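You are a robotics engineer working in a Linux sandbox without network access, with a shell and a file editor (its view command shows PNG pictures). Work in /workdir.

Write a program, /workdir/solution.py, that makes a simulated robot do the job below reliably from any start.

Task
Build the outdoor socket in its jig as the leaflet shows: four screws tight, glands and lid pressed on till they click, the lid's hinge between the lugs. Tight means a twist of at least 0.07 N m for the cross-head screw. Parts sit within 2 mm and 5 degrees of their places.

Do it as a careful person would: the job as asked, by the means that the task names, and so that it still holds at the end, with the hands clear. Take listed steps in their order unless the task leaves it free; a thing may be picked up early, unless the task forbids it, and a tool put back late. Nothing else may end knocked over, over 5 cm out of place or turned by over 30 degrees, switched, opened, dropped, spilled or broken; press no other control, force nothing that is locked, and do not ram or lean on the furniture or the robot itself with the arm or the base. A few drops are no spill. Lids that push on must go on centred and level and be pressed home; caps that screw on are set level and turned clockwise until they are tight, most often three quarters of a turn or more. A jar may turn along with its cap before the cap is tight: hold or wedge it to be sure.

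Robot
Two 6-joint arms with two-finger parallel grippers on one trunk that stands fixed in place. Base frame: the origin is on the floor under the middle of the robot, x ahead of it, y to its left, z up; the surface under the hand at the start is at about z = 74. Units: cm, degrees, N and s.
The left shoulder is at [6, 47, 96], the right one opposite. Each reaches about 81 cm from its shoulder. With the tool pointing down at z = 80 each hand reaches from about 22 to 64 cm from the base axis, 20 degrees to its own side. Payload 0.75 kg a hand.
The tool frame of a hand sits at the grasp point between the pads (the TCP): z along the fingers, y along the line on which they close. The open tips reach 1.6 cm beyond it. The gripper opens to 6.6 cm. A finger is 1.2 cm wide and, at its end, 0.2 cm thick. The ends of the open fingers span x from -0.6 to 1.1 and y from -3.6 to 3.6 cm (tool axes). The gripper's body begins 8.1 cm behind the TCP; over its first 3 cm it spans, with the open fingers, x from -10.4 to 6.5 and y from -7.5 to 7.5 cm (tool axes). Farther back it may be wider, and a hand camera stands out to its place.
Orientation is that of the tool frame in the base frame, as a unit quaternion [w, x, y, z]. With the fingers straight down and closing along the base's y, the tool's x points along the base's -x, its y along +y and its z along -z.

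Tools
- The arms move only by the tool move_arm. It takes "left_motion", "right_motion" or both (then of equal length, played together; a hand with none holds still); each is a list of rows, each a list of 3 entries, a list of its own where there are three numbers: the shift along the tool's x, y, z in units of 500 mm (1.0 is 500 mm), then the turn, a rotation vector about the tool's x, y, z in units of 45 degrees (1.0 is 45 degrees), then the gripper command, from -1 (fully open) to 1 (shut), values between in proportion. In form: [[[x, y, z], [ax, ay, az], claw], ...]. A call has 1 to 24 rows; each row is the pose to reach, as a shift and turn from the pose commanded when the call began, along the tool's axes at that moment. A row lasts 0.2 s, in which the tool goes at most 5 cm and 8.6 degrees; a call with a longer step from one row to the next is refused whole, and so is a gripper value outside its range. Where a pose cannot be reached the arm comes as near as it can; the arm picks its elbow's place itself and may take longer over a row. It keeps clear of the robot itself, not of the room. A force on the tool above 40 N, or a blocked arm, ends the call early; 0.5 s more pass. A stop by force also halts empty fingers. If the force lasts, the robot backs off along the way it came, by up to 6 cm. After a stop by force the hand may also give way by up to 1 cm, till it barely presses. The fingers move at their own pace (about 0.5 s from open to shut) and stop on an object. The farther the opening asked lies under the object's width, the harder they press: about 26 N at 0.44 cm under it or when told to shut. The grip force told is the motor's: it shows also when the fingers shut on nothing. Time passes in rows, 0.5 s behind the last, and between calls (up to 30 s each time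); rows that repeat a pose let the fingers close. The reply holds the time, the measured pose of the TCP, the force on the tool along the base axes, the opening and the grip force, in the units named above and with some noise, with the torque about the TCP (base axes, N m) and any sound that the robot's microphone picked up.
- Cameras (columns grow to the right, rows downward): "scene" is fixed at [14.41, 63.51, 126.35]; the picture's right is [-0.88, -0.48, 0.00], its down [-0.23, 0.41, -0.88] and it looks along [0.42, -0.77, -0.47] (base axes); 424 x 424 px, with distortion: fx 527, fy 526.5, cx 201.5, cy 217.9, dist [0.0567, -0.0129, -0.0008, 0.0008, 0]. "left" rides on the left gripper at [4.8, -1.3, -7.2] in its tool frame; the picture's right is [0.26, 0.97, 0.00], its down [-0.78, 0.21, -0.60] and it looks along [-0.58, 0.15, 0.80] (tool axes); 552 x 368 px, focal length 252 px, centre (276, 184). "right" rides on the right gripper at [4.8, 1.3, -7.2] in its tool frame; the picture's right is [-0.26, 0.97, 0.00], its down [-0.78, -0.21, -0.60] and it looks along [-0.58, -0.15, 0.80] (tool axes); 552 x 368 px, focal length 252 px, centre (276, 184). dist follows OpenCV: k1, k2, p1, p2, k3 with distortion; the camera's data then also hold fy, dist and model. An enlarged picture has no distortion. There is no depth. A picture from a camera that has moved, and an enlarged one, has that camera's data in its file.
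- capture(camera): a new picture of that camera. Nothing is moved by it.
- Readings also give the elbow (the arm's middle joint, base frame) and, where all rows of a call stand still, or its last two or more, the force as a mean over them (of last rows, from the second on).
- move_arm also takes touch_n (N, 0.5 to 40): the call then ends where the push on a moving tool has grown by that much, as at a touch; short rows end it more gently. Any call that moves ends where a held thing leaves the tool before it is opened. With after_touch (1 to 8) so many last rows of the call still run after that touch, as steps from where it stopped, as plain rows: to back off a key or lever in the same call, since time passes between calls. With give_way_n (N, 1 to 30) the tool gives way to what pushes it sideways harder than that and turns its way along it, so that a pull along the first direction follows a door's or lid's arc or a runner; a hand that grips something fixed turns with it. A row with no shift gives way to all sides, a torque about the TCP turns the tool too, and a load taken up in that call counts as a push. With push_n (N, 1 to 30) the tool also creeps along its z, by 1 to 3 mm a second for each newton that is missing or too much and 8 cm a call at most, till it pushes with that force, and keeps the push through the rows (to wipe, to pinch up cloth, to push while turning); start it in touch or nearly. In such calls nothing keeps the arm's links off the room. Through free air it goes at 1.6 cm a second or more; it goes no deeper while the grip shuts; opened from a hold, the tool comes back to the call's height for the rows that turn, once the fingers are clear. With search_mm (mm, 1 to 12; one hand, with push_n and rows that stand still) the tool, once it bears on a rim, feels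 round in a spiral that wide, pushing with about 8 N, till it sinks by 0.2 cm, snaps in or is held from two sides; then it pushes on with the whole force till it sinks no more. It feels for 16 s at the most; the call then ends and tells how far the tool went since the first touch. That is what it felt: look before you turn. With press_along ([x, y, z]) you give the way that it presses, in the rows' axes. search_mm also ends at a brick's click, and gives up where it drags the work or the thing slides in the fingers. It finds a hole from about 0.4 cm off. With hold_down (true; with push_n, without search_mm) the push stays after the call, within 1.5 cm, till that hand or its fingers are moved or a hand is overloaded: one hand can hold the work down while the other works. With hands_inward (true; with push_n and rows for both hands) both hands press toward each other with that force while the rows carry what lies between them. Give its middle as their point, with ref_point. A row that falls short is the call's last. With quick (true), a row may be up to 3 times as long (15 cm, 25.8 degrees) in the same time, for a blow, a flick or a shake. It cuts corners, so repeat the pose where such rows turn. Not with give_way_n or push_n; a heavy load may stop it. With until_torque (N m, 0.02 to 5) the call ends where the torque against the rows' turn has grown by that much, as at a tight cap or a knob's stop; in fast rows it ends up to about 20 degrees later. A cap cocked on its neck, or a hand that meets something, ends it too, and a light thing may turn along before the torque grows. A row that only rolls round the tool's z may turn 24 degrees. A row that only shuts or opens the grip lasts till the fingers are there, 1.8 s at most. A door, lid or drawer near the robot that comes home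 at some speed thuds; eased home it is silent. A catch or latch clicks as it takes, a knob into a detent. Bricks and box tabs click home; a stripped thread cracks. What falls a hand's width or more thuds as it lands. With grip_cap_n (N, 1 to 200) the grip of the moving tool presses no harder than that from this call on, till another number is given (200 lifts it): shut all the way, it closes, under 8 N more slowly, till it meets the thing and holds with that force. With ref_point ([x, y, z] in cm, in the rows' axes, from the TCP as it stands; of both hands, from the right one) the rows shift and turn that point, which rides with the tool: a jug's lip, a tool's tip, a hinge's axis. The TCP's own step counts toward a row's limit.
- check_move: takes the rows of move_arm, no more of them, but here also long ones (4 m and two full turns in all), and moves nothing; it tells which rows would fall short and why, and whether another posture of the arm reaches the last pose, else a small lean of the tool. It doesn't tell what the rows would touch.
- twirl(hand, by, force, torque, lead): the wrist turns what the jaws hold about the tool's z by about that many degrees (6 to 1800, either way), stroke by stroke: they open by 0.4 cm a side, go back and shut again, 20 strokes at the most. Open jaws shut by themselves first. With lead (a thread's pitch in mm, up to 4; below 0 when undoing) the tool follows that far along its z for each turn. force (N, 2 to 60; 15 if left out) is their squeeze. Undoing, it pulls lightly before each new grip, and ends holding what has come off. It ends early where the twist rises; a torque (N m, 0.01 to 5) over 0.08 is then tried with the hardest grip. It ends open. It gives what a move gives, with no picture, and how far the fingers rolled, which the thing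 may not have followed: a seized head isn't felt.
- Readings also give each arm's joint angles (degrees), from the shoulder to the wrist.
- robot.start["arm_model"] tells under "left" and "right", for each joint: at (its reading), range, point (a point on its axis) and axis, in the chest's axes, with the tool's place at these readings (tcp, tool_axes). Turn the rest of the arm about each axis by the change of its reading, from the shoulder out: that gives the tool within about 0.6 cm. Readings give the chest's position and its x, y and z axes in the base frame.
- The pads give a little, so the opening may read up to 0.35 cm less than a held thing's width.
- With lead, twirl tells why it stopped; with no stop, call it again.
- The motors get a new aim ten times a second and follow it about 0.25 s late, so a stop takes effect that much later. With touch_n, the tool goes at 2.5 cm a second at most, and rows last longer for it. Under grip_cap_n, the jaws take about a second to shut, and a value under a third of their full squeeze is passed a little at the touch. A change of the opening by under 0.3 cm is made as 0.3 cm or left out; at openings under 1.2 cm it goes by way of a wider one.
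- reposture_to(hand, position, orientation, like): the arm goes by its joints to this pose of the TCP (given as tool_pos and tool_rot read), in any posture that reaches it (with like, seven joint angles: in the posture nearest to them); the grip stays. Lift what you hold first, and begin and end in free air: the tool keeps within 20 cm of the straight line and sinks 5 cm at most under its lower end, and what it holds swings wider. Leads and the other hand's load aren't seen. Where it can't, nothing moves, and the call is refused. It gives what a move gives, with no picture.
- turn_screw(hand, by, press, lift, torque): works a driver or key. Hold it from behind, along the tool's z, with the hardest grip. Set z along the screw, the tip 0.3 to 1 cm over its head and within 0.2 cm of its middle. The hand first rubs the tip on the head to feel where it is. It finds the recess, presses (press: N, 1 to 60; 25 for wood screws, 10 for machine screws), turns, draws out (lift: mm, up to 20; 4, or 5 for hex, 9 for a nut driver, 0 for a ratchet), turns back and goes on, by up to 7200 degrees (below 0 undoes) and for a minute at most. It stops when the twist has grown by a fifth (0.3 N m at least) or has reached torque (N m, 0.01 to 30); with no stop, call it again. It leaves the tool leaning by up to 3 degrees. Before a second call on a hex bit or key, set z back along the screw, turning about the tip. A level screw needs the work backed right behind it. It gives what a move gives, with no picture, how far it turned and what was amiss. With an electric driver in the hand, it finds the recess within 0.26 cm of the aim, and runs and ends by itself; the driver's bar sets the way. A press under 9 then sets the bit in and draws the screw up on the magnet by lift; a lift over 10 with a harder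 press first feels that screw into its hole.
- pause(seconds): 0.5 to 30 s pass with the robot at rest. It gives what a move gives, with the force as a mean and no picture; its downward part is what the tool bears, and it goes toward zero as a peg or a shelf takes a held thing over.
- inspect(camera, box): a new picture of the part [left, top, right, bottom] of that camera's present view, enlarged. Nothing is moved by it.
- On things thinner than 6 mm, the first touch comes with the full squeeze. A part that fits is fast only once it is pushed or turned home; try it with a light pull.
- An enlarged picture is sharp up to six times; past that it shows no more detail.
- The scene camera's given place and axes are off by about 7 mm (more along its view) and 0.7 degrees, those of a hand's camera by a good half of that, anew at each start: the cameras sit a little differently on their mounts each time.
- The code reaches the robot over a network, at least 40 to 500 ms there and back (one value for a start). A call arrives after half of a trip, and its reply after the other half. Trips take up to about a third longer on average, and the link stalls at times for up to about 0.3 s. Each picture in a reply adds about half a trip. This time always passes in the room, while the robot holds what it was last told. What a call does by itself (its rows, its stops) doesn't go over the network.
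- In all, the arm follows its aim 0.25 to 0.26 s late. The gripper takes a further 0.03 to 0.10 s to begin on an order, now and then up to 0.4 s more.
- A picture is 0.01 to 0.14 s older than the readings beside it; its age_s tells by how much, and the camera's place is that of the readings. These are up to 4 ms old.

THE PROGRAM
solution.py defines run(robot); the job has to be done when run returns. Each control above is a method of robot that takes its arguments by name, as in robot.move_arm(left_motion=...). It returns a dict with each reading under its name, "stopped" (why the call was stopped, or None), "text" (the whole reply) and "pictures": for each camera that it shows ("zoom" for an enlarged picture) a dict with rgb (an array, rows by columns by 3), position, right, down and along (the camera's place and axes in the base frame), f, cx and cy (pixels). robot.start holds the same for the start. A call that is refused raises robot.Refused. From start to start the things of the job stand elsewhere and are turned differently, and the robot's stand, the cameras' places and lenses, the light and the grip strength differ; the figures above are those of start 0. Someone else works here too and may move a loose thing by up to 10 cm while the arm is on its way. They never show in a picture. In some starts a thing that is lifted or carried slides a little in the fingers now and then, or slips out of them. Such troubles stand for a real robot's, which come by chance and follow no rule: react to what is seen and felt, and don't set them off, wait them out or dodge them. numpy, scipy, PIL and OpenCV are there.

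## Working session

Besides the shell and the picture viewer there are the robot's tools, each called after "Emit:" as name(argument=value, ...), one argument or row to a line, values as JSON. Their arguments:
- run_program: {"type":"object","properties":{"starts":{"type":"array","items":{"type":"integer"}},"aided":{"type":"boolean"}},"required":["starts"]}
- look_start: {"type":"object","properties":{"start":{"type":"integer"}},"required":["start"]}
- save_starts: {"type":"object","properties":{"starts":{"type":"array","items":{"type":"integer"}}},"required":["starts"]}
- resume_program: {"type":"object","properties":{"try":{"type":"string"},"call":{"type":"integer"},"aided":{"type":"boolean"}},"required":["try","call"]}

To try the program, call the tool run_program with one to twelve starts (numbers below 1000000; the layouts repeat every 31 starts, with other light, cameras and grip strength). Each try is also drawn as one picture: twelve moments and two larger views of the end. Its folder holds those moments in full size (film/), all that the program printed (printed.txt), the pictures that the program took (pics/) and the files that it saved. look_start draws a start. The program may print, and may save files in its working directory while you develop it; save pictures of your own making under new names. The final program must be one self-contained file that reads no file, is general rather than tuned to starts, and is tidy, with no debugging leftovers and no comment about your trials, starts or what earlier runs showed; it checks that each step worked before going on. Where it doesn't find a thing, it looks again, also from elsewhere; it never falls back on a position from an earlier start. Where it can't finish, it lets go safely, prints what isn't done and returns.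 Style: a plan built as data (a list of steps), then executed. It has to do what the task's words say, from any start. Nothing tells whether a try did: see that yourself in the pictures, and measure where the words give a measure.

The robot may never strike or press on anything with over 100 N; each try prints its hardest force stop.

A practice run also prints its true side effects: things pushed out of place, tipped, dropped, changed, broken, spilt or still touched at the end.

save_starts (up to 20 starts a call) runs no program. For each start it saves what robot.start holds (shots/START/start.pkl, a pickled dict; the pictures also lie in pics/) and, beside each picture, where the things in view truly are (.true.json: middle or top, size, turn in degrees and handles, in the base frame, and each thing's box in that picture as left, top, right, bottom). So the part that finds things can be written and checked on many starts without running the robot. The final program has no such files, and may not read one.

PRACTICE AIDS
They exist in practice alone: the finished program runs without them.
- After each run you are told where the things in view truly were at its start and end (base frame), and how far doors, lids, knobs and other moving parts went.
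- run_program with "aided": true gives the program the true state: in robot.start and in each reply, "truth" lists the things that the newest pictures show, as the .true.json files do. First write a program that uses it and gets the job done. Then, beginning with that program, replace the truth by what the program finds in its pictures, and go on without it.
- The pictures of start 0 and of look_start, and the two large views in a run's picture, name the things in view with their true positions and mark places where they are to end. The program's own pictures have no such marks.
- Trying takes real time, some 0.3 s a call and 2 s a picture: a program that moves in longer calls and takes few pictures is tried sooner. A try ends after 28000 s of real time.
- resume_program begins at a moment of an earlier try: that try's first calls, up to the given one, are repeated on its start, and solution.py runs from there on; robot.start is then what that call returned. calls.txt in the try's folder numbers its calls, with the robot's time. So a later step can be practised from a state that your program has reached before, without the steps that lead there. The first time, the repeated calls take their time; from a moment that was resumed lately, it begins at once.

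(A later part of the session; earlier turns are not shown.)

```bash
cd /workdir; cat src/80_hands.py src/83_driver.py
```

```text
# ---------------------------------------------------------------- picking up and setting down

RELAYS = [(x, y) for x in (29, 32, 35, 38, 41, 44) for y in range(-18, 19, 3)]


class Hands(Eyes):
    """Picks parts up, and passes them from hand to hand or from grip to grip by way of the table."""

    def risk(self, arm, part, grip, T, obstacles, seated=False):
        """How awkward it is for an arm to hold a part at T, coming from above or along the seat's axis; inf if it cannot."""
        tool = T @ grip.T
        if tool[2, 2] > -0.15:
            return np.inf
        drop, lift, opening = (T[:3, 2] * grip.drop, T[:3, 2] * part.lift, grip.loose) if seated else (0, Z * 3, grip.opening)
        way = arm.through([pose(lift) @ tool, pose(drop) @ tool], spare=2.5)
        if way is None:
            return np.inf
        above, q = way
        balls = np.vstack([self.balls(arm, p, opening, False) for p in (q, above)])
        tips, body = (self.room(balls[which], obstacles, False) for which in (balls[:, 3] == 0, balls[:, 3] > 0))
        if tips < part.gap or body < 0 or balls[:, 2].min() < TABLE - 0.1 and part is not self.gasket:
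            return np.inf
        cramp = min(arm.leeway(q), arm.leeway(above), 15)
        straight = min(abs(q[4]), abs(above[4]))
        near = 0.3 / (min(tips, 2) - part.gap + 0.2) + 1 / (min(body, 2.5) + 0.3) - 0.35
        near += 2.5 * max(1.5 - self.room(balls[balls[:, 3] > 0], [t for t in obstacles if t is self.driver]), 0)
        stretch = max(45 - q[2], 0) / 20 + 250 / min(q[2], above[2]) ** 2
        return near + 3 / cramp + max(20 - straight, 0) / 10 + grip.cost / 2 + seated * (stretch + grip.drop_cost)

    def choices(self, part, ways, poses, seated=False):
        """For each arm and grip that can hold the part in one of these poses: the least risk, and that pose."""
        obstacles, found = self.placed(part), {}
        for arm, grip, T in itertools.product(self.arms, ways, poses):
            risk = self.risk(arm, part, grip, T, obstacles, seated)
            if risk < found.get((arm, grip), (np.inf,))[0]:
                found[arm, grip] = risk, T
        return found

    def relays(self, part, rests, away=0.0):
        """Poses on the table at free places that both hands reach, at least so far from where the part is."""
        def space(place):
            ball = np.array([[*place, TABLE + 5, 0]])
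            return min([6.0] + [t.shape.distance(apply(inv(t.T), ball[:, :3] - Z * h))[0] - part.radius
                                for t in self.placed(part) for h in (4.5, 2)])

        def rank(place):
            far = max(norm(arm.shoulder[:2] - place) for arm in self.arms)
            return max(far - 56, 0) + 2 * (6 - space(place)) + 0.05 * norm(part.T[:2, 3] - place)

        best = []
        for place in sorted(RELAYS, key=rank):
            if space(place) > 1.5 and norm(part.T[:2, 3] - place) > away and all(norm(np.subtract(place, p)) > 5 for p in best):
                best.append(place)
        return [T for place in best[:4] for rest in rests
                for T in part.facings(flat(*place, TABLE) @ rest, 60 if part.round and rest[2, 2] > 0.9 else 15)]

    def first_move(self, part, starts, ends, relays):
        """The arm, the grip, the poses between which to move the part, and whether that is one of the ends and no relay."""
        def cheapest(options, poses, bound):
            """The best of these ways to hold the part that also works in one of the poses."""
            found = (bound,)
            for (arm, grip), (risk, T) in options:
                for place in poses if risk + grip.cost / 2 + 0.35 < found[0] else ():
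                    if not grip.rough or place[2, :3] @ T[2, :3] > 0.85:
                        found = min(found, (risk + self.risk(arm, part, grip, place, obstacles), arm, grip, T, place),
                                    key=lambda f: f[0])
            return found

        obstacles = self.placed(part)
        best = min(((risk + ends[key][0], *key, T, ends[key][1], True) for key, (risk, T) in starts.items() if key in ends),
                   key=lambda move: move[0], default=(np.inf,))
        starts, ends = (sorted(options.items(), key=lambda option: option[1][0]) for options in (starts, ends))
        for relay in relays if starts and ends else ():
            poses = part.alike(relay)[::2 if part.round else 1]
            onward = cheapest(ends, poses, best[0] - starts[0][1][0] - 0.5)
            there = cheapest(starts, poses, best[0] - onward[0] - 0.2) if len(onward) > 1 else ()
            if len(there) > 1:
                best = (there[0] + onward[0] + 0.2, *there[1:], False)
        return best[1:]

    def plan(self, part, aside=False, goals=()):
        """The next move with a part: the arm, the grip, the pose to bring it to, and whether that is the last move.

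        None if there is no way.  The part is to go to its seat, or to one of the `goals`, or `aside` on the table.
        """
        pinches = [grip for waist in part.waists[:1 + (part.up[2] < -0.5)] for grip in part.pinches(waist)]
        starts = {**self.choices(part, part.grips, part.alike(part.T)), **self.choices(part, pinches, [part.T])}
        ends = self.choices(part, part.grips, goals or part.alike(self.jig.T @ part.seat)[:None if part.round else 1], not goals)
        upright = [rest for rest in part.rests if rest[2, 2] > 0.9]
        same = [max(part.rests, key=lambda rest: max(T[2, :3] @ part.up for T in part.alike(rest)))] * bool(part.tumbled)
        better = [rest for rest in part.rests if 0.5 < rest[2, 2] - part.up[2] < 1.6]
        if aside:
            ends = {(arm, copy.copy(grip)): end for (arm, grip), end in ends.items()}
        move = self.first_move(part, starts, ends, self.relays(part, upright + same, 12 * aside))
        last = bool(move) and move[-1]
        if not move and starts and ends and better:
            ends = self.choices(part, [grip for grip in pinches if not grip.rough],
                                [T for relay in self.relays(part, better)[::2] for T in part.alike(relay)[::1 + 3 * part.round]])
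            move = self.first_move(part, starts, ends, self.relays(part, same))
        if not move:
            return None
        arm, grip, start, goal, _ = move
        grip.cost += 0.3                       # so that another one gets its turn if this one fails
        grip = copy.copy(grip)
        grip.T = inv(part.T) @ start @ grip.T
        return arm, grip, goal @ inv(start) @ part.T, last

    def carrier(self, part):
        """The stand if the part is on it, else the part itself."""
        return self.stand if any(held is part for held, _ in self.stand.holds) else part

    def detach(self, part):
        """Notes that a part no longer goes with any other thing."""
        for thing in self.things:
            thing.hold([h for h in thing.holds if thing is not part and h[0] is not part])

    def holder(self, thing):
        return next((arm for arm in self.arms if arm.held is thing), None)

    def pick(self, arm, part, grip):
        """Takes hold of a part and lifts it.  Gives False if it lies elsewhere than was thought."""
        def above(height):
            """The tool's pose on its way in, where the fingers' ends are so far over the part's top."""
            T = part.T @ grip.T
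            return T @ pose(Z * (height + part.heights.max() - apply(T, TIP)[2]) / T[2, 2])

        before, onward = part.T, [part.T @ grip.T, pose(Z * 3) @ part.T @ grip.T]
        self.open_hand(arm, grip.opening)
        self.travel(arm, onward[1] if arm.through([above(2.5), *onward]) is None else above(2.5), *onward)
        carrier = self.carrier(part)
        if not self.locate(arm, carrier, 1.0, 8):
            carrier.lose()
            return False
        if carrier is not part and not self.locate(arm, part, 0.4, 8):
            if part.fallen:
                self.detach(part)
            self.carrier(part).lose()
            return False
        moved = untwist(inv(before) @ part.T)
        if norm(moved[:3]) > 2.5 or norm(moved[3:]) > 20 or self.risk(arm, part, grip, part.T, self.placed(part)) == np.inf:
            return False
        for _ in range(4):
            arm.go(above(0.6), rest=2)
            if not self.locate(arm, part, 0.1):
                part.losses += 1
                return False
            if norm(arm.off(above(0.6))) < 0.3:
                break
        goal = part.T @ grip.T
        floor = part.heights.min() if part.tumbled else TABLE
        dig = floor - apply(goal, hand_cloud(grip.opening, arm.sign)[:, :3])[:, 2].min()
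        within = min(0.15, (grip.opening - grip.width) / 4)
        if dig > -0.3 * part.tumbled:
            arm.settle(pose(Z * (dig + 0.3)) @ goal, within=within, depth=0.15)
            arm.feel(pose(Z * dig) @ goal, -Z, 0.6, step=0.12)
        else:
            if within < 0.12:
                arm.settle(above(0.3), goal[:3, 2], within=within)
            arm.settle(goal, goal[:3, 2], within=0.15, depth=0.1, tries=8)
        tool = arm.T
        arm.jaws(0, part.squeeze)
        if not grip.least < arm.width < grip.width + 0.3:
            arm.jaws(grip.opening)
            arm.go(above(2))
            part.fallen = True
            return False
        arm.held, arm.grip, arm.grasped, part.losses = part, inv(tool) @ part.T, arm.width, 0
        arm.grip[1, 3] = inv(grip.T)[1, 3]
        self.detach(part)
        seat = self.jig.T @ part.seat
        arm.go(pose((seat[:3, 2] if norm((part.T - seat)[:3, 3]) < 2 else Z) * 3) @ arm.T, step=0.6, rest=2)
        arm.lifted = arm.q
        if not grip.rough:
            self.regard(arm, 0.15, 2)
        return True

    def release(self, arm, opening):
        part, arm.held = arm.held, None
        part.T = arm.T @ arm.grip
        arm.jaws(opening)
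        return part

    def set_down(self, arm, grip, T):
        """Sets the held part on the table."""
        part = arm.held
        self.travel(arm, pose(Z * 3) @ T @ inv(arm.grip), T @ inv(arm.grip))
        if not grip.rough:
            self.regard(arm)
        tool = T @ inv(arm.grip)
        arm.go(pose(Z * 1.0) @ tool, step=0.5)
        arm.feel(tool, -Z, 1.2, apply(arm.grip, part.shape.centre))
        arm.push([np.zeros(3)])
        self.release(arm, grip.opening)
        part.T, part.fallen = levelled(pose(np.r_[part.T[:2, 3], T[2, 3]], part.T), T[2, :3]), True
        part.askew = part.tumbled
        arm.go(pose(Z * 3.5) @ arm.T, rest=2)
        if not self.locate(arm, part, 0.8, 48 if grip.rough else 8):
            part.lose()

    def put_down(self, arm):
        """Sets the held part on the table in the easiest way that there is."""
        part, grip = arm.held, copy.copy(self.errand[1])
        part.T, grip.T = arm.T @ arm.grip, inv(arm.grip)
        obstacles = self.placed(part)
        poses = [T for relay in self.relays(part, part.rests) for T in part.alike(relay)[::1 + part.round]]
        risks = [self.risk(arm, part, grip, T, obstacles) + 3 * (1 - T[2, 2]) for T in poses]
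        if min(risks, default=np.inf) < np.inf:
            self.set_down(arm, grip, poses[np.argmin(risks)])

# ---------------------------------------------------------------- the electric driver

DRIVER_GRIPS = [Grip(4.2, 6.0, z, heading, 82, True, 0.4, 0, z / 10 + abs(heading) / 5)
                for z in (15.5, 17, 18.5) for heading in (0, -4, 4, -8, 8, -12, 12)]
DRIVER_WEIGHT = 4.0
RAKE_TILTS = (0, 15, -15)


class Driving(Hands):
    """Works the electric driver.  The hand holds it from the side, so that its camera sees the bit."""

    def comfort(self, arm, poses, opening, obstacles):
        """How much room the joints and the hand have in these tool poses; below 0 if they will not do."""
        way = arm.through(poses)
        if way is None:
            return -9.0
        return min(min(3.0, (arm.leeway(q) - 2) / 4, (abs(q[4]) - 15) / 8, self.room(self.balls(arm, q, opening, False), obstacles))
                   for q in way)

    def take_driver(self, height=0.0):
        """Takes the driver out of its block, holding it at least so far from its tip."""
        driver = self.driver

        def poses(grip):
            T = driver.T @ grip.T
            return [T @ pose(-Z * 7), T, pose(Z * 8.5) @ T]

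        def merit(arm, grip):
            return self.comfort(arm, poses(grip), grip.opening, self.placed(driver)) - grip.cost

        self.search([driver])
        arm = min(self.arms, key=lambda arm: norm(arm.shoulder - driver.middle))
        ways = [grip for grip in DRIVER_GRIPS if grip.T[2, 3] > height]
        grip = max(ways, key=lambda grip: merit(arm, grip))
        self.open_hand(arm, grip.opening)
        self.travel(arm, *poses(grip))
        if not self.locate(arm, driver, 1.0, 16):
            self.park(arm)
            driver.put(None)
            raise Trouble('the driver is not where it was')
        grip = max(ways, key=lambda grip: merit(arm, grip))
        driver.hold([])
        for back in (5, 3.2):
            arm.go(driver.T @ grip.T @ pose(-Z * back), rest=2)
            self.locate(arm, driver, 0.2)
        T = driver.T @ grip.T
        arm.settle(T, T[:3, 2], within=0.12, depth=0.12)
        tool = arm.T
        arm.jaws(0)
        arm.held, arm.grip, arm.grasped = driver, inv(tool) @ driver.T, arm.width
        arm.sag += arm.give(arm.q, -Z * DRIVER_WEIGHT, TIP)
        arm.go(pose(Z * 8.5) @ tool, step=0.5, rest=2)
        self.regard(arm, 0.3, 5)
        return arm

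    def stance(self, arm, tip, stroke=np.zeros(3), headings=range(-80, 81, 10), tilts=(0,)):
        """The driver's pose with its bit at that point in which the arm has most room, also after a stroke; and that room."""
        def rated(heading, tilt):
            T = flat(*tip, heading) @ turned(Y * tilt)
            poses = [pose(shift) @ T @ inv(arm.grip) for shift in (Z * 3, Z * 0, stroke)]
            return T, self.comfort(arm, poses, arm.width, obstacles) - abs(heading - np.median(headings)) / 400 - abs(tilt) / 100

        obstacles = self.placed()
        return max(itertools.starmap(rated, itertools.product(headings, tilts)), key=lambda way: way[1])

    @staticmethod
    def behind(part, way):
        """Where the bit comes down to push a part that way."""
        points = apply(part.T, part.shape.points)
        tip = part.middle + way * (((points - part.middle) @ way).min() - 0.8)
        return np.r_[tip[:2], part.heights.min() + min(np.ptp(part.heights) / 5, 0.35)]

    def slides(self, part, shift, margin):
        """Whether the bit gets behind a part to push it by that shift, and it soon has a margin to all things on its way."""
        obstacles = self.placed(part)
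        points = [apply(pose(shift * k) @ part.T, part.spots) + Z * 0.3 for k in np.linspace(0, 1, 10)]
        gaps = [self.room(np.c_[p, np.zeros(len(p))], obstacles, False) for p in points]
        bit = self.behind(part, unit(shift)) + np.outer(np.arange(0.5, 9, 0.5), Z)
        return (all(gap > min(gaps[0] - 0.05 + 0.15 * k * margin, max(margin, 0.25)) for k, gap in enumerate(gaps)) and
                self.room(np.c_[bit, np.zeros(len(bit))], obstacles) > 0.35)

    def clearing(self, arm, part):
        """The nearest place where a hand gets at a part from many sides, and to which it can slide straight."""
        def reached(shift):
            tips = [self.behind(part, unit(shift)) + shift * k for k in (0, 1, 0.5)]
            return all(self.stance(arm, tip, unit(shift) * 2, tilts=RAKE_TILTS)[1] > 0.3 for tip in tips)

        def sides(shift):
            T = flat(*(part.middle + shift)[:2], TABLE + min(np.ptp(part.heights) * 0.8, 3.6))
            return len({heading for heading, grip in probes for arm in self.arms
                        if self.risk(arm, part, grip, T, obstacles) < 1.8})

        obstacles, raised = self.placed(part), part.heights.min() > TABLE + 0.5
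        probes = [(heading, grip) for heading in range(-90, 91, 15) for grip in grips(0, OPEN, 0, (heading,), (22, 36, 48))]
        for margin, enough in ((0.25 if raised else 1.0, 5), (0, 5), (0, 1)):
            for shift in (np.r_[way, 0] * far for far in range(3, 28, 2) for way in ring(1, 24)):
                if self.slides(part, shift, margin) and sides(shift) >= enough and reached(shift):
                    return part.middle + shift
        part.lose()
        raise Trouble('there is no room to move the %s to' % part.name)

    def rake(self, part):
        """Pushes a part along with the driver's bit, stroke by stroke, to where a hand reaches it."""
        def stroke():
            way = (goal - part.middle) * (1, 1, 0)
            return self.behind(part, unit(way)), unit(way) * min(norm(way) + 1, 4.2)

        arm = self.holder(self.driver) or self.take_driver(18)
        goal, part.fallen, part.askew = self.clearing(arm, part), True, True
        for _ in range(20):
            if norm((goal - part.middle)[:2]) < 1.5:
                return
            if not self.slides(part, (goal - part.middle) * (1, 1, 0), 0):
                goal = self.clearing(arm, part)
            T, comfort = self.stance(arm, *stroke(), tilts=RAKE_TILTS)
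            if comfort < -0.2:
                raise Trouble('the driver does not get behind the ' + part.name)
            self.travel(arm, pose(Z * 3) @ T @ inv(arm.grip), T @ inv(arm.grip), margin=1.0)
            self.regard(arm)
            before = part.middle
            if not self.locate(arm, part, 1.0, 16) and self.in_view(arm, part, arm.T) > 0.7:
                part.lose()
                raise Trouble('the %s does not show' % part.name)
            goal = goal + part.middle - before
            tip, shift = stroke()
            tool = pose(tip, T) @ inv(arm.grip)
            for step in (Z * 3, Z * 0, shift, shift * 0.85, shift * 0.85 + Z * 3):
                arm.go(pose(step) @ tool, step=0.4)
            part.T = pose(shift * 0.6) @ part.T
            if part.heights.min() > TABLE + 0.5 or not self.locate(arm, part, 2.0, 56):
                part.lose()
                self.search([part])
                if self.plan(part):
                    return
```

```bash
cd /workdir; cat src/50_arm.py
```

```text
# ---------------------------------------------------------------- the arms

class Trouble(Exception):
    """A step did not go as it should."""


class Slipped(Trouble):
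    """What the hand held has left it."""


OPEN = 6.6
TIP = np.array([0.375, 0, 1.6])          # between the fingers' ends, in the tool's frame
TOOL_AXES = np.array([[0.0, 0, 1], [0, 1, 0], [-1, 0, 0]])
# Joints: heading, upper arm's pitch, elbow's bend, forearm's roll, wrist's pitch, wrist's roll.
JOINT_LOW = np.array([-170, -175, 5, -175, -100, -175.0])
JOINT_HIGH = np.array([170, -9.2, 140, 175, 121, 175.0])
MARGINS = np.array([1, 1, 3, 2, 1, 2])                       # how much room to its limits each needs
EASY = np.array([0, -60, 60, 0, 60, 0.0])
FRICTION = np.array([0.35, 0.72, 0.5, 0.15, 0.2, 0.25])      # half of each joint's dead band
SAG = np.array([0, 0.65, -0.25, 0, 0.35, 0])                 # where each rests, from its aim
STIFFNESS = np.array([125.0, 440, 390, 100, 200, 60])        # N cm per degree
# How far the readings may be off: for each joint, for the shoulder's place, and for what is left over at the tool.
ERRORS = np.array([0.7, 0.6, 0.6, 2.0, 1.6, 2.5, 0.6, 0.6, 0.2, 0.06, 0.06, 0.06, 0.25, 0.25, 0.25])


def about(axis, angle):
    c, s = math.cos(math.radians(angle)), math.sin(math.radians(angle))
    return np.array([[[1, 0, 0], [0, c, -s], [0, s, c]], [[c, 0, s], [0, 1, 0], [-s, 0, c]],
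                     [[c, -s, 0], [s, c, 0], [0, 0, 1]]][axis])


class Arm:
    """One arm, steered by its joints so that their friction and softness can be made up for.

    The hand truly lies a little off the pose that the motors read.  A Kalman filter learns the
    `errors` behind that from what its camera sees.
    """

    def __init__(self, robot, side):
        self.robot, self.side = robot, side
        self.sign = 1 if side == 'right' else -1
        model = robot.start['arm_model'][side]
        points = np.array(model['point'])
        self.shoulder = points[1] + robot.start['chest position']
        self.upper, self.fore = norm(points[3] - points[1]), norm(points[5] - points[3])
        self.hand = norm(model['tcp'] - points[5])
        self.errors, self.covariance = np.zeros(len(ERRORS)), np.diag(ERRORS ** 2)
        self.held = self.grip = self.grasped = self.lifted = None
        self.heard = ''
        self.read(robot.start)
        self.lens = Picture(robot.start['pictures'][side])
        self.camera = inv(self.reading) @ self.lens.T
        self.aim, self.sighted, self.claw = self.q.copy(), self.q, -1.0
        self.sag, self.way = SAG.copy(), np.zeros(6)

    # ---- kinematics

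    def read(self, reply):
        w, x, y, z = reply[self.side + '_tool_rot']
        self.reading = pose(reply[self.side + '_tool_pos'], Rotation.from_quat([x, y, z, w]).as_matrix())
        wrist = np.array(reply[self.side + '_joint angles'][4:]) * (self.sign, 1, self.sign)
        self.q = min(self.postures(self.reading), key=lambda q: np.abs(wrap(q[3:] - wrist)).sum())
        self.width = reply[self.side + '_grip_width']
        self.force = np.array(reply.get(self.side + '_mean force', reply[self.side + '_wrist_force']))

    @property
    def T(self):
        return self.tool(self.q)

    def links(self, q):
        """The tool's pose as it would be read, and a point on each joint's axis with the axis."""
        base = about(2, q[0])
        elbow = self.shoulder + base @ about(1, q[1])[:, 0] * self.upper
        fore = base @ about(1, q[1] + q[2])
        wrist = elbow + fore[:, 0] * self.fore
        rolled = fore @ about(0, q[3])
        hand = rolled @ about(1, q[4]) @ about(0, q[5])
        points = np.array([self.shoulder, self.shoulder, elbow, wrist, wrist, wrist])
        axes = np.array([Z, base[:, 1], base[:, 1], fore[:, 0], rolled[:, 1], hand[:, 0]])
        return pose(wrist + hand[:, 0] * self.hand, hand @ TOOL_AXES), points, axes

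    def true_links(self, q):
        T, points, axes = self.links(q + self.errors[:6])
        return pose(self.errors[6:9]) @ T @ twist(self.errors[9:]), points + self.errors[6:9], axes

    def tool(self, q):
        return self.true_links(q)[0]

    def postures(self, reading):
        """The two sets of joint angles that give a reading, whether the joints allow them or not."""
        x, y, z = reading[:3, 3] - reading[:3, 2] * self.hand - self.shoulder
        c = (x * x + y * y + z * z - self.upper ** 2 - self.fore ** 2) / (2 * self.upper * self.fore)
        bend = math.acos(min(max(c, -1), 1))
        pitch = -math.atan2(z, math.hypot(x, y)) - math.atan2(
            self.fore * math.sin(bend), self.upper + self.fore * math.cos(bend))
        arm = [math.degrees(a) for a in (math.atan2(y, x), pitch, bend)]
        W = (about(2, arm[0]) @ about(1, arm[1] + arm[2])).T @ reading[:3, :3] @ TOOL_AXES.T
        a, b, c = np.degrees([math.atan2(W[1, 0], -W[2, 0]), math.acos(min(max(W[0, 0], -1), 1)),
                              math.atan2(W[0, 1], W[0, 2])])
        return np.array([arm + [a, b, c], arm + [wrap(a + 180), -b, wrap(c + 180)]])

    def true_postures(self, T):
        return self.postures(pose(-self.errors[6:9]) @ T @ twist(-self.errors[9:])) - self.errors[:6]

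    def solve(self, T, near=EASY, spare=0.0):
        """Joint angles for a tool pose, the wrist as near to `near` as may be; None if there are none."""
        both = self.true_postures(T)
        return min(both[self.leeway(both) > spare], key=lambda q: np.abs(q - near)[3:] @ (1, 1, 0.3), default=None)

    def nearest(self, T, q):
        """Joint angles near q for a tool pose; the hand leans a little about its fingers' ends if it must.  None if that fails."""
        def miss(p):
            return untwist(inv(T @ pose(TIP)) @ self.tool(p) @ pose(TIP)) * (1, 1, 1, 0.03, 0.03, 0.03)

        found = self.solve(T, q)
        if found is None or np.abs(found - q).max() > 40:
            low, high = JOINT_LOW + 0.2 * MARGINS, JOINT_HIGH - 0.2 * MARGINS
            found = least_squares(lambda p: np.r_[miss(p), 0.002 * (p - q)], np.clip(q, low + 0.01, high - 0.01), bounds=(low, high)).x
        return found if norm(miss(found)) < 0.3 else None

    def through(self, poses, spare=0.0):
        """Joint angles for tool poses that lie near each other, all with the wrist bent the same way; None if there are none."""
        def strain(way):
            return np.abs(way[0] - EASY)[3:] @ (1, 1, 0.3) + 100 * max(3 - self.leeway(way).min(), 0)

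        ways = np.stack([self.true_postures(T) for T in poses], 1)
        good = (self.leeway(ways).min(1) > spare) & (np.abs(ways - ways[:, :1]).max((1, 2)) < 45)
        return min(ways[good], key=strain, default=None)

    @staticmethod
    def leeway(q):
        return (np.minimum(q - JOINT_LOW, JOINT_HIGH - q) / MARGINS).min(-1)

    def line(self, T, step=1.0, q=None):
        """Joint angles along the straight way to a pose."""
        path = [self.q if q is None else q]
        start = self.tool(path[0])
        d = untwist(inv(start) @ T)
        count = int(np.ceil(max(norm(d[:3]) / step, norm(d[3:]) / (3 * step), 1e-3)))
        for k in range(1, count + 1):
            path.append(self.nearest(start @ twist(d * k / count), path[-1]))
            if path[-1] is None or np.abs(path[-1] - path[-2]).max() > 40:
                raise Trouble('the %s arm cannot go straight to where it should' % self.side)
        return path[1:]

    def give(self, q, force, point):
        """How far the joints yield to a force that the tool exerts at a point of its frame."""
        T, points, axes = self.links(q)
        return np.sum(axes * np.cross(apply(T, point) - points, force), 1) / STIFFNESS

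    @staticmethod
    def apart(a, b):
        return np.abs(a - b) @ (1, 1, 0.6, 0.3, 0.3, 0.2)

    def off(self, T, point=TIP):
        """From where a point of the tool would be at pose T to where it is."""
        return apply(self.T, point) - apply(T, point)

    # ---- errors of the readings

    def slopes(self, frame, q):
        """How each error shifts and turns a frame that rides with the tool, in that frame's own axes."""
        T, points, axes = self.true_links(q)
        turns = np.vstack([axes, np.zeros((6, 3)), T[:3, :3].T])
        shifts = np.radians(np.cross(turns, frame[:3, 3] - np.vstack([points, np.tile(T[:3, 3], (9, 1))])))
        shifts[6:12] = np.vstack([np.eye(3), T[:3, :3].T])
        return np.hstack([shifts @ frame[:3, :3], turns @ frame[:3, :3]]).T

    def doubt(self, frame, q=None):
        """Covariance of the pose in which the hand will find a frame of the room."""
        H = self.slopes(frame, self.q if q is None else q)
        return H @ self.covariance @ H.T

    def age(self):
        """What is left over at the tool holds only near the posture in which it was seen."""
        kept = np.r_[np.full(9, 0.99995), np.full(6, 0.85 * math.exp(-self.apart(self.q, self.sighted) / 40))]
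        self.covariance = self.covariance * np.outer(kept, kept) + np.diag((1 - kept ** 2) * ERRORS ** 2)
        self.errors, self.sighted = self.errors * kept, self.q

    def forget(self):
        self.covariance = self.covariance + np.diag(0.05 * ERRORS ** 2)

    def correct(self, seen, noise, known, loose, limit=60):
        """Learns from a thing that is `seen` in the tool's frame and `known` in the room, each with its covariance.

        Gives the thing's likeliest pose; None if the two differ by more than `limit` times their variance.
        """
        before, P = self.errors, self.covariance
        for _ in range(3):
            H = self.slopes(self.T @ seen, self.q)
            miss = untwist(inv(self.T @ seen) @ known) + H @ (self.errors - before)
            weight = inv(H @ P @ H.T + noise + loose)
            self.errors = before + P @ H.T @ weight @ miss
        print('    chi %.1f' % (miss @ weight @ miss), miss.round(2), np.sqrt(np.diag(noise)).round(2), self.errors[:9].round(1))  # DEV
        if miss @ weight @ miss > limit:
            self.errors = before
            return None
        self.covariance = P - P @ H.T @ weight @ H @ P
        return known @ twist(-loose @ weight @ miss)

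    # ---- moves

    def rows(self, aims):
        start = inv(self.links(self.aim)[0])
        steps = [untwist(start @ self.links(q)[0]) for q in aims]
        for last, d in zip(steps, steps[1:]):
            d[3:] = min(d[3:], d[3:] - 360 * unit(d[3:]), key=lambda turn: norm(turn - last[3:]))
        return {self.side + '_motion': [[(d[:3] / 50).tolist(), (d[3:] / 45).tolist(), float(self.claw)]
                                        for d in steps]}

    def allowed(self, path):
        """Whether the robot lets the arm along a path, which it is told most closely where the wrist is nearly straight."""
        length = np.cumsum([1 + 40 / (abs(q[4]) + 4) for q in path])
        marks = np.unique(np.searchsorted(length, np.linspace(0, length[-1], 25)[1:]))
        return 'short' not in self.robot.check_move(**self.rows([path[k] for k in marks]))['text']

    def send(self, aims, rest=1, **options):
        """Has the motors run through these joint angles.  Tells why they stopped early, if so."""
        path = [self.aim]
        for q in aims:
            for pieces in itertools.count(1):
                piece = [path[-1] + (q - path[-1]) * k / pieces for k in range(pieces + 1)]
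                tools = [self.links(p)[0] for p in piece]
                steps = np.array([untwist(inv(a) @ b) for a, b in zip(tools, tools[1:])])
                if norm(steps[:, :3], axis=1).max() < 4.5 and norm(steps[:, 3:], axis=1).max() < 8:
                    break
            path += piece[1:]
        path = path[1:] + path[-1:] * rest
        for part in np.array_split(path, (len(path) + 23) // 24):
            reply = self.robot.move_arm(**self.rows(part), **options)
            self.read(reply)
            self.aim = part[-1].copy()
            self.heard += reply['text']
            if reply['stopped']:
                self.aim = self.q.copy()
            if self.held and self.width < max(self.grasped - 0.6, self.grasped / 2):
                lost, self.held = self.held, None
                lost.T = self.T @ self.grip
                lost.lose(fallen=True)
                raise Slipped('the %s slipped out of the fingers' % lost.name)
            if reply['stopped']:
                return reply['stopped']
            if 'out of reach' in reply['text']:
                self.reset()
                raise Trouble('the %s arm fell short of a pose' % self.side)
        return None

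    def reset(self):
        """Makes the pose that is commanded the one that is read."""
        x, y, z, w = Rotation.from_matrix(self.reading[:3, :3]).as_quat()
        self.aim = self.q.copy()
        with contextlib.suppress(self.robot.Refused):
            self.read(self.robot.reposture_to(hand=self.side, position=self.reading[:3, 3].tolist(),
                                              orientation=[w, x, y, z]))

    def follow(self, path, learn=0.6, rest=1, **options):
        """Runs the joints along a path, each aimed ahead by its friction and its sag."""
        start, last, aims = self.q, self.q, []
        way = np.where(np.abs(path[-1] - start) > 0.05, np.sign(path[-1] - start), 0)
        for k, q in enumerate(path):
            moving = np.abs(q - last) > 0.25
            way = np.where(moving, np.sign(q - last), way)
            last = np.where(moving, q, last)
            aims += [p + way * FRICTION - self.sag for p in ([start, q] if k == 0 else [q])]
        stopped = self.send(aims, rest, **options)
        if not stopped:
            moved = np.abs(np.array(path) - start).max(0) > 0.3
            self.sag += learn * np.clip(self.q - path[-1], -1.5, 1.5) * moved
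        self.way = way
        return stopped

    def go(self, T, step=1.0, **options):
        """Goes straight to a pose.  A load can make the arm trail so far that it counts as blocked: it then goes on slower."""
        for slowness in (1, 2, 4):
            stopped = self.follow(self.line(T, step / slowness), **options)
            if not stopped:
                return
            if 'blocked' not in stopped:
                break
        raise Trouble('the %s arm was stopped: %s' % (self.side, stopped))

    def settle(self, T, way=-Z, point=TIP, within=0.08, depth=0.2, tries=6):
        """Comes to rest at T with every joint last turned as it will turn when going on along `way`.

        Tells whether a point of the tool got to `within` of its place across that way, and to `depth` along it.
        """
        q = self.line(T)[-1]
        back = self.line(pose(-way * 0.7) @ T, q=q)[-1] - q
        back = np.where(back < 0, -1, 1) * np.maximum(np.abs(back), 0.4)
        for attempt in range(tries):
            lead = self.line(self.tool(q + back))
            stopped = self.follow(lead + [q + back * k for k in (1, 0.65, 0.35, 0.15, 0)], learn=max(0.8 / (1 + attempt / 2), 0.3), rest=2)
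            if stopped:
                raise Trouble('the %s arm was stopped: %s' % (self.side, stopped))
            if self.near(T, way, point, within, depth):
                return True
        return False

    def near(self, T, way, point, within, depth):
        off = self.off(T, point)
        return norm(np.cross(off, way)) < within and abs(off @ way) < depth

    def feel(self, T, way, beyond, point=TIP, force=3.0, step=0.2):
        """Goes on along `way` to T and `beyond`, in steps, till it meets that force.  Gives how far short of T it is."""
        short, free = -self.off(T, point) @ way, self.force
        for left in np.arange(short - step, -beyond - step, -step):
            q = self.line(pose(-way * left) @ T)[-1]
            self.way = np.where(np.abs(q - self.q) > 0.5, np.sign(q - self.q), self.way)
            stopped = self.send([q + self.way * FRICTION - self.sag], rest=2)
            short = -self.off(T, point) @ way
            print('   feel left %.2f short %.2f' % (left, short), self.off(T, point).round(2), (self.force - free).round(1))  # DEV
            if stopped or (free - self.force) @ way > force or short - left > 0.6 + force / 12:
                break
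        return short

    def wriggle(self, T, way, point, strokes, depth, tries=1):
        """Bears on toward T, beyond what the tool touches, to one side after another.  Tells whether it got to `depth` of T.

        With several `tries` for a stroke, each is aimed farther by what friction has held the tool back.
        """
        lag = np.zeros(3)
        for stroke in strokes:
            for _ in range(tries):
                aim = pose(stroke + lag) @ T
                if self.solve(aim) is not None:
                    self.go(aim, learn=0, rest=2)
                off = self.off(T, point)
                print('   wriggle', np.round(stroke, 2), lag.round(2), off.round(2), self.force.round(1))  # DEV
                if -off @ way < depth:
                    return True
                miss = np.cross(way, np.cross(stroke - off, way))
                if tries > 1 and norm(miss) > 0.08:
                    lag = np.clip(lag + np.clip(miss, -0.25, 0.25), -0.8, 0.8)
                else:
                    break
            lag = lag / 2
        return False

    def push(self, forces, point=TIP, T=None, rest=3):
        """Exerts these forces in turn at a point of the tool, which stays at T or where it is."""
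        q = self.q if T is None else self.line(T)[-1]
        loads = [self.give(q, force, point) for force in forces]
        return self.send([q - self.sag + d + np.clip(2 * d, -0.7 * FRICTION, 0.7 * FRICTION) for d in loads], rest)

    def jaws(self, opening, squeeze=200):
        """Sets the opening; 0 shuts the fingers with at most that force."""
        self.claw = float(np.clip(1 - 2 * opening / OPEN, -1, 1))
        for _ in range(4):
            before = self.width
            self.send([self.aim], rest=4, grip_cap_n=squeeze)
            if abs(self.width - opening) < 0.15 or abs(self.width - before) < 0.05:
                break
```

```bash
cd /workdir; cat src/60_cell.py
```

```text
# ---------------------------------------------------------------- the bench

LEANS = (0, 8, 15, 22, 29, 36, 44, 52)
SURE = 0.62      # share of its outline that a thing must show


class Thing:
    """Something on the bench.  `height` is that of its origin where it is first found.

    It looks the same again after a turn by `period`; 0 stands for any turn.
    `tumbles` are the turns into the poses in which it may lie after a fall; `sunk` are poses in a hole of the stand.
    """

    def __init__(self, name, shape, height, colour=None, period=360, tumbles=()):
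        self.name, self.shape, self.height = name, shape, height
        self.colour, self.period = colour, period
        self.radius = norm(shape.points - shape.centre, axis=1).max()
        self.T = self.last_seen = None
        self.fixed = self.fallen = self.askew = False
        self.pad, self.focus, self.sunk = 0.0, shape.points, []
        self.clarity, self.losses = SURE, 0
        self.hold([])
        self.skin = np.vstack([np.linspace(s.a, s.b, 9).reshape(-1, 3) for s in shape.solids])
        self.spots = self.skin[np.unique((self.skin / min(1.5, self.radius / 2)).round(), axis=0, return_index=True)[1]]
        self.rests = [self.resting(turn) for turn in tumbles]

    def resting(self, turn):
        """Its pose when it is turned so and lies on the ground with its middle over the origin."""
        R = rot(turn)
        return pose(-np.r_[R[:2] @ self.shape.centre, (self.shape.points @ R[2]).min()], R)

    @property
    def sure(self):
        """The share of its outline that it must show: less each time that it is lost."""
        return max(self.clarity * 0.85 ** self.losses, 0.32)

    @property
    def middle(self):
        return apply(self.T, self.shape.centre)

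    @property
    def up(self):
        """The vertical in the thing's own axes."""
        return self.T[2, :3]

    @property
    def tumbled(self):
        return self.up[2] < 0.9

    @property
    def heights(self):
        return apply(self.T, self.shape.points)[:, 2]

    def spun(self, T, angles):
        """The pose T turned about the vertical through the thing's middle."""
        return [T @ pose(self.shape.centre, rot(T[2, :3] * a)) @ pose(-self.shape.centre) for a in angles]

    def facings(self, T, step):
        """The pose T turned about the vertical in all the ways that look different."""
        return self.spun(T, np.arange(0, (self.period or 1) if abs(T[2, 2]) > 0.9 else 360, step))

    def hold(self, pairs):
        """Notes the things that come with this one, each with its place; it is known by their looks too."""
        self.holds = pairs
        self.look = Shape(self.shape.solids + [s.moved(place) for t, place in pairs for s in t.shape.solids],
                          self.shape.marks + [m.moved(place) for t, place in pairs for m in t.shape.marks])

    def put(self, T):
        """Notes where the thing lies, and with it all that comes with it."""
        self.T = T
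        for thing, place in self.holds:
            thing.T = None if T is None else T @ place

    def lose(self, fallen=False):
        self.last_seen, self.fixed = np.r_[self.middle[:2], TABLE + 1], False
        self.fallen |= fallen and bool(self.rests)
        self.losses += 1
        self.put(None)


class Grip:
    """A way to hold a part: the fingers' ends meet it at height z, `ahead` and `aside` of its axis.

    The fingers come with `opening`.  At the seat they let go with `loose`, from `drop` above it.
    In a `rough` grip the part may turn till it is `least` wide.
    """

    def __init__(self, width, opening, z, heading, lean, flipped, ahead, aside, cost):
        R = pointing(heading, lean) @ rot(Z * 180 * flipped)
        self.T = pose(rot(Z * heading) @ (ahead, aside, z) - R @ TIP, R)
        self.width, self.opening, self.lean, self.flipped = width, opening, lean, flipped
        self.loose, self.drop, self.drop_cost = opening, 0.0, 0.0
        self.least, self.rough = max(width - 0.5, width / 2), False
        self.cost = cost + lean / 60 + 0.12 * ahead


def grips(width, opening, z, headings, leans, aheads=(0,), asides=(0,), plain=0.0, cost=0.0):
    """All of these grips.  `plain` is the further cost of a hand whose camera is on the robot's side."""
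    return [Grip(width, opening, z, heading, lean, flipped, ahead, aside, cost + (not flipped) * plain)
            for heading in headings for lean in leans for flipped in (True, False) for ahead in aheads
            for aside in asides if ahead <= lean / 9]


def past(solids, ways):
    """The grips whose fingers keep off these solids of the part while they shut."""
    shape = Shape(solids)
    return [g for g in ways if all(shape.distance(apply(g.T, hand_cloud(opening, 1)[:, :3])).min() > 0.3
                                   for opening in (g.width, (g.width + g.opening) / 2, g.opening))]


class Part(Thing):
    """A part of the socket.  `seat` is its place in the jig; it comes there along its axis from `lift` away.

    `waists` are heights on its axis about which it may be pinched from any side; the second serves when it is upside down.
    """

    def __init__(self, name, shape, height, colour, period, tumbles, seat, lift, ways, waists, squeeze=200, gap=0.15):
        super().__init__(name, shape, height, colour, period, tumbles)
        self.seat, self.lift, self.grips, self.waists, self.squeeze, self.gap = seat, lift, ways, waists, squeeze, gap
        self.round = shape in (GLAND, SCREW)
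        self.misfit = (0.2, 0.25, 3.0)         # how far it may seem off its seat: across, in height and turned
        self.chance = np.random.default_rng(0)

    def alike(self, T):
        """The poses that are as good as T."""
        return [T @ turned(Z * a) for a in np.arange(0, 360, 7.5 if self.round else self.period)]

    def ease(self, play, drops=(0.0,), gap=0.12, cost=0.0):
        """Has the fingers open by no more than `play` at the seat, and stop where they are still `gap` off the box."""
        for grip in self.grips:
            grip.loose = grip.width + play
            cloud = apply(grip.T, np.vstack([hand_cloud(w, 1)[:, :3] for w in (grip.width, grip.loose)]))
            grip.drop = next((d for d in drops if BOX.distance(apply(self.seat, cloud + Z * d)).min() > gap), drops[-1])
            grip.drop_cost = cost * (grip.drop ** 2 - drops[0] ** 2)

    def pinches(self, waist):
        """Grips on whatever stands out most at a waist as the part lies now.  They only serve to move it."""
        axis = min(self.T[:3, :3].T, key=lambda a: abs(a[2]))
        frame = inv(self.T) @ flat(*apply(self.T, Z * waist), math.degrees(math.atan2(axis[1], axis[0])))
        points, found = apply(inv(frame), self.skin), []
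        for lean, flipped in itertools.product(LEANS[::2] + LEANS[-1:], (True, False)):
            z, ahead, sides = max(points[:, 2].min() + 0.1 + lean / 130, -0.15), min(lean / 80, 0.4), []
            for heading in range(0, 360, 15):
                x, y, depth = apply(inv(Grip(0, 0, z, heading, lean, flipped, ahead, 0, 0).T), points).T
                back = TIP[2] - depth
                caught = (back > -0.08) & (x > -0.25 - 0.36 * back) & (x < 1.0 + 0.205 * back)
                sides.append([(y * s * (-1) ** flipped - 0.1 * np.maximum(back, 0))[caught].max() for s in (1, -1)])
            widths = np.sum(sides, 1)
            for k in np.nonzero(widths < OPEN - 0.22)[0]:
                grip = Grip(widths[k], min(widths[k] + 1.2, OPEN), z, 15 * k, lean, flipped, ahead, (sides[k][0] - sides[k][1]) / 2, 1)
                grip.T = frame @ grip.T
                grip.rough = bool(k % 6 or widths[k] > min(widths[k - 1], widths[k + 1]) + 0.05)
                if grip.rough or self.round:
                    grip.least = max(widths.min() - 1.5, 0.3)
                    grip.cost += grip.rough + 0.7 * (widths[k] - widths.min())
                grip.cost += 4 * max(widths[k] - 6, 0) + self.chance.uniform(0, 0.5)    # so that another one gets its turn if this one fails
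                found.append(grip)
        return found


@functools.lru_cache(maxsize=32)
def hand_cloud(opening, sign):
    """Balls (x, y, z, radius) that cover the gripper, in the tool's frame."""
    balls = []
    for back in np.r_[0:4.6:0.3, 5, 5.8, 7]:
        xs = np.linspace(max(-0.11 - 0.36 * back, -2.8), 0.86 + 0.205 * back + 0.8 * (back > 4.6), 3)
        ys = np.linspace(min(0.1 * back, 0.6), min(0.23 + 0.432 * back, 2.7), 2 + (back > 1.5))
        balls += [(x, s * (opening / 2 + y), 1.6 - back, 0) for x in xs for s in (-1, 1) for y in ys]
    balls += [(x, y, z, 0.8) for x in (-1.6, 2.4) for y in np.linspace(-7, 7, 11) for z in (-7.4, -8.8)]
    balls += [(x, y, z, 1.0) for x, z in ((-6, -8.9), (-7.9, -8.9), (-9.7, -8.9), (-10.6, -10.6), (-10, -12.8), (-7, -12.8))
              for y in (-2, 0, 2)]
    balls += [(-1, 0, z, 4.2) for z in (-11.5, -14.5, -17.5, -20)] + [(5, 1.3 * sign, -7.7, 2.0)]
    return np.array(balls)


class Bench:
    """The two arms among the things, and how they get about without touching any."""

    def __init__(self, robot):
        self.robot = robot
        self.left, self.right = self.arms = Arm(robot, 'left'), Arm(robot, 'right')
        sides, around = (0, 90, 180, 270), range(0, 360, 10)
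        faces = [0 * X, 90 * X, 90 * Y, 180 * X]
        self.jig = Thing('jig', JIG, PLATE, 'dark', 90)
        self.stand = Thing('stand', STAND, TABLE + 1.3, 'brown')
        self.driver = Thing('electric driver', DRIVER, TABLE + 0.6, 'blue')
        self.driver.pad, self.driver.focus, self.driver.lift = 0.4, DRIVER.points[DRIVER.points[:, 2] < 12], BORE_DEPTH + 1
        self.block = Thing('tool block', BLOCK, TABLE + 7)
        self.bore = Thing('hole in the tool block', BORE, TABLE + 7, period=0)
        self.hole = Thing('screw hole', SCREW_HOLE, PLATE + FLANGE, period=0)
        self.rest = Thing('gasket rest', REST, TABLE + 1.3)
        self.rest.pad = 0.15
        self.box = Part('box', BOX, TABLE, 'white', 180, faces, np.eye(4), 7.2,
                        grips(6.0, OPEN, 3.9, sides, LEANS, (0, 0.8), plain=0.6) +
                        grips(6.0, OPEN, 4.3, sides, (29, 33, 36, 40), (0.8, 1.2), plain=0.6, cost=0.5), (3.8, 1.2), gap=0.1)
        self.strip = Part('terminal strip', STRIP, TABLE, 'white', 180, faces, pose(Z * 0.3), 6.5,
                          grips(1.5, 2.8, 1.17, (0, 180), LEANS + (12, 18, 25), (0, 0.7, 1.0, 1.3), plain=0.3) +
                          grips(3.4, 4.6, 0.6, (90, 270), LEANS, cost=1.0), (0.9,), gap=0.0)
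        nut = [g for z, cost in ((0.6, 0), (0.72, 0.6), (0.84, 1.6))
               for g in grips(2.28, 3.0, z, (0,), (30, 37, 44, 51, 58, 64), (0.13,), cost=cost)]
        self.glands = [Part(side + ' gland', GLAND, TABLE + 1.3, 'white', 60, np.outer((0, 69, 91, 136, 180), X),
                            pose((0, 3 * s, GLAND_HEIGHT), rot(X * -90 * s)), 2.2, nut, (0.6,), gap=0.05)
                       for side, s in (('right', -1), ('left', 1))]
        self.gasket = Part('gasket', GASKET, TABLE + 1.3, 'dark', 90, faces[:1], pose(Z * BOX_HEIGHT), 2.5,
                           grips(0.42, 1.5, -0.15, sides, LEANS, asides=(-2.8, 2.8), plain=0.3), (), 10)
        self.insert = Part('insert', INSERT, TABLE + 2.9, 'blue', 360, [0 * X, 71 * X, -71 * X, 71 * Y, -71 * Y, 180 * X],
                           pose(Z * (BOX_HEIGHT + 0.2)), 4.8,
                           past(INSERT.solids[-2:], grips(4.62, 5.8, 0.75, around, LEANS, plain=0.3)), (1.0, -0.7))
        self.lid = Part('lid', LID, TABLE, 'blue', 360, faces[::3], pose(Z * FLANGE), 3.0,
                        past(LID.solids[1:], grips(5.3, OPEN, 0.35, around, LEANS, plain=0.3)), (0.55,), gap=0.0)
        head = [g for z, cost in ((-0.4, 0), (-0.3, 0.8)) for g in grips(0.9, 1.6, z, (0,), LEANS[1:], cost=cost) if not g.flipped]
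        self.screws = [Part('screw %d' % (k + 1), SCREW, TABLE + 2.2, 'white', 0, [81 * X],
                            pose((HOLE * sx, HOLE * sy, FLANGE + 0.8)), 2.6, head, (-0.3,), 12, gap=0.02)
                       for k, (sx, sy) in enumerate([(1, 1), (1, -1), (-1, 1), (-1, -1)])]
        self.strip.ease(0.45, np.arange(0.65, 4, 0.05), 0.1, cost=2)
        self.gasket.ease(1.0, np.arange(0.2, 1, 0.05), cost=8)
        self.glands[0].ease(0.35)
        self.screws[0].ease(0.4, (0.4,))
        self.hole.clarity, self.strip.misfit, self.lid.misfit = 0.55, (0.25, 0.2, 4), (0.25, 0.4, 9)
        for screw in self.screws:
            screw.clarity, screw.misfit = 0.4, (0.25, 0.3, 20)
        self.stand.hold([(t, pose(p)) for t, p in zip(self.glands + self.screws, GLAND_PLACES + SCREW_PLACES)])
        for part, place in self.stand.holds:
            part.sunk = [pose(Z * place[2, 3])]
        self.driver.hold([(self.block, pose(Z * BORE_DEPTH))])
        self.bore.holds = [(self.block, np.eye(4))]
        self.gasket.hold([(self.rest, np.eye(4))])
        self.things = [self.jig, self.stand, self.driver, self.box, self.insert, self.lid, self.gasket, self.strip,
                       *self.glands, *self.screws, self.block, self.rest]

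    def other(self, arm):
        return self.left if arm is self.right else self.right

    def placed(self, *but):
        """The things that are known to lie somewhere."""
        return [t for t in self.things if t.T is not None and t not in but and all(t is not arm.held for arm in self.arms)]

    @staticmethod
    def balls(arm, q, opening, carried=True):
        T, (_, _, elbow, wrist, _, _), _ = arm.true_links(q)
        cloud = hand_cloud(round(opening, 1), arm.sign)
        parts = [np.c_[apply(T, cloud[:, :3]), cloud[:, 3]], np.c_[np.linspace(wrist, elbow, 7)[1:], np.full(6, 4.5)]]
        if carried and arm.held:
            parts.append(np.c_[apply(T @ arm.grip, arm.held.spots), np.full(len(arm.held.spots), 0.3)])
        return np.vstack(parts)

    @staticmethod
    def room(balls, obstacles, tips=True):
        """The least gap between the balls and the table, the back of the bench, the trunk or an obstacle."""
        P, r = balls[:, :3], balls[:, 3]
        low = P[:, 2] - TABLE - r + (not tips) * (r == 0) * 5
        back, trunk = BACK + 0.3 * (P[:, 2] - TABLE) - P[:, 0] - r, (P[:, ::2] - TRUNK).max(1) - r
        gap = min(low.min(), back.min(), trunk.min(), 5.0)
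        for thing in obstacles:
            near = norm(P - thing.middle, axis=1) < thing.radius + thing.pad + r + max(gap, 0)
            if near.any():
                gap = min(gap, (thing.shape.distance(apply(inv(thing.T), P[near])) - r[near]).min() - thing.pad)
        return gap

    def crowding(self, arm, path, margin, limit):
        """By how much the arm comes nearer to anything than `margin` (less at both ends); counted up to `limit`."""
        obstacles = self.placed()
        other = self.other(arm)
        theirs = cKDTree(self.balls(other, other.q, other.width)[:, :3])

        def gap(q):
            balls = self.balls(arm, q, arm.width)
            return min(self.room(balls, obstacles), (theirs.query(balls[::4, :3])[0] - balls[::4, 3]).min() - 6)

        ends = [(q, gap(q)) for q in (path[0], path[-1])]
        worst = 0.0
        for q in path[1:-1:3] + path[2:-1:3] + path[3:-1:3]:
            worst = max(worst, min([margin] + [g - 0.25 + 0.08 * np.abs(q - end).max() for end, g in ends]) - gap(q))
            if worst > limit:
                break
        return worst

    @staticmethod
    def leg(start, end):
        """Joint angles from one posture to another.  The forearm does not roll while the wrist is nearly straight."""
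        count = int(np.abs((end - start) * (1, 1, 0.7, 0.4, 0.4, 0.3)).max() / 1.6) + 1
        path = np.linspace(start, end, count + 1)[1:]
        share = np.cumsum(np.clip(np.abs(path[:, 4]) - 12, 0.01, 12))
        path[:, 3::2] = start[3::2] + np.outer(share / share[-1], (end - start)[3::2])
        return list(path)

    def paths(self, arm, goal, margin):
        """Paths of joint angles to a posture: those with room to spare, and after them the least narrow ones."""
        narrow, limit = [], 0.5
        for route in self.routes(arm, goal):
            if any(q is None for q in route):
                continue
            path = [arm.q]
            for q in route:
                path += self.leg(path[-1], q)
            lack = self.crowding(arm, path, margin, limit)
            if lack == 0:
                yield path
            elif lack < limit:
                narrow, limit = [path] + narrow, lack
        yield from narrow

    def exits(self, arm, q):
        """Postures a short straight way off this one, first those that have most room on the way."""
        T, obstacles, found = arm.tool(q), self.placed(), []
        for way in [-T[:3, 2], *unit(np.array([w for w in itertools.product((0, -1, 1), (0, -1, 1), (1, 0)) if any(w)]))]:
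            stops = [(arm.solve if way[2] < 1 else arm.nearest)(pose(way * d) @ T, q) for d in (0.6, 1.2, 2.5, 4)]
            if all(p is not None and np.abs(p - q).max() < 45 for p in stops):
                gaps = [min(self.room(self.balls(arm, p, arm.width), obstacles), 2.5) for p in stops]
                found.append((np.dot(gaps, (4, 2, 1, 1)) + 0.3 * way[2], stops[-1]))
        return [p for _, p in sorted(found, key=lambda f: -f[0])] or [q]

    def routes(self, arm, goal):
        """Ways to a posture, the plainest first: each is a list of postures to pass."""
        def raised(q, reach):
            T = arm.tool(q)
            inward = unit((arm.shoulder - T[:3, 3]) * (1, 1, 0))
            return arm.solve(pose((Z * draw.uniform(0, 1) + inward * draw.uniform(0, 0.7)) * reach) @ T, q)

        yield [goal]
        ends, draw = [self.exits(arm, q) for q in (arm.q, goal)], np.random.default_rng(0)
        yield [ends[0][0], ends[1][0], goal]
        for k in range(400):
            first, last = (exits[min(draw.geometric(0.5), len(exits)) - 1] for exits in ends)
            middle = [raised(q, min(4 + k / 3, 22)) for q in (first, last)]
            if k > 50 and k % 2:
                via = (first + last) / 2 + draw.normal(size=6) * (15, 15, 15, 35, 25, 35) - (0, 18, 0, 0, 0, 0)
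                middle.insert(1, np.clip(via, JOINT_LOW + 5, JOINT_HIGH - 5))
            yield [first, *middle, last, goal]

    def travel(self, arm, T, *onward, margin=2.0):
        """Takes the hand through free air to a posture, or to a pose from which it can go `onward` to others."""
        way = [T] if np.ndim(T) == 1 else arm.through([T, *onward])
        if way is None:
            raise Trouble('the %s arm does not reach where it should' % arm.side)
        other = self.other(arm)
        if norm(np.linspace(arm.T, arm.tool(way[0]), 6)[1:, :3, 3] - other.T[:3, 3], axis=1).min() < 32 and not other.held:
            self.park(other)
        self.transit(arm, way[0], margin)

    def transit(self, arm, goal, margin):
        for path in itertools.islice(self.paths(arm, goal, margin), 12):
            if arm.allowed(path[1:]):
                stopped = arm.follow(path[1:2] + path[2:-3:2] + path[max(len(path) - 3, 2):], rest=2)
                if stopped:
                    raise Trouble('the %s arm was stopped on its way: %s' % (arm.side, stopped))
                return
        raise Trouble('there is no free way for the %s arm' % arm.side)

    def open_hand(self, arm, opening):
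        """Sets the opening of an empty hand, after backing off from whatever its fingers would meet."""
        for _ in range(3):
            if self.room(self.balls(arm, arm.q, opening), self.placed()) < 0.3:
                arm.follow(self.leg(arm.q, self.exits(arm, arm.q)[0]), rest=2)
        arm.jaws(opening)

    def park(self, arm):
        T = pose((28, -30 * arm.sign, 106), pointing(20 * arm.sign, 5))
        if norm(arm.off(T)) > 4:
            self.transit(arm, arm.solve(T), 2.0)
```

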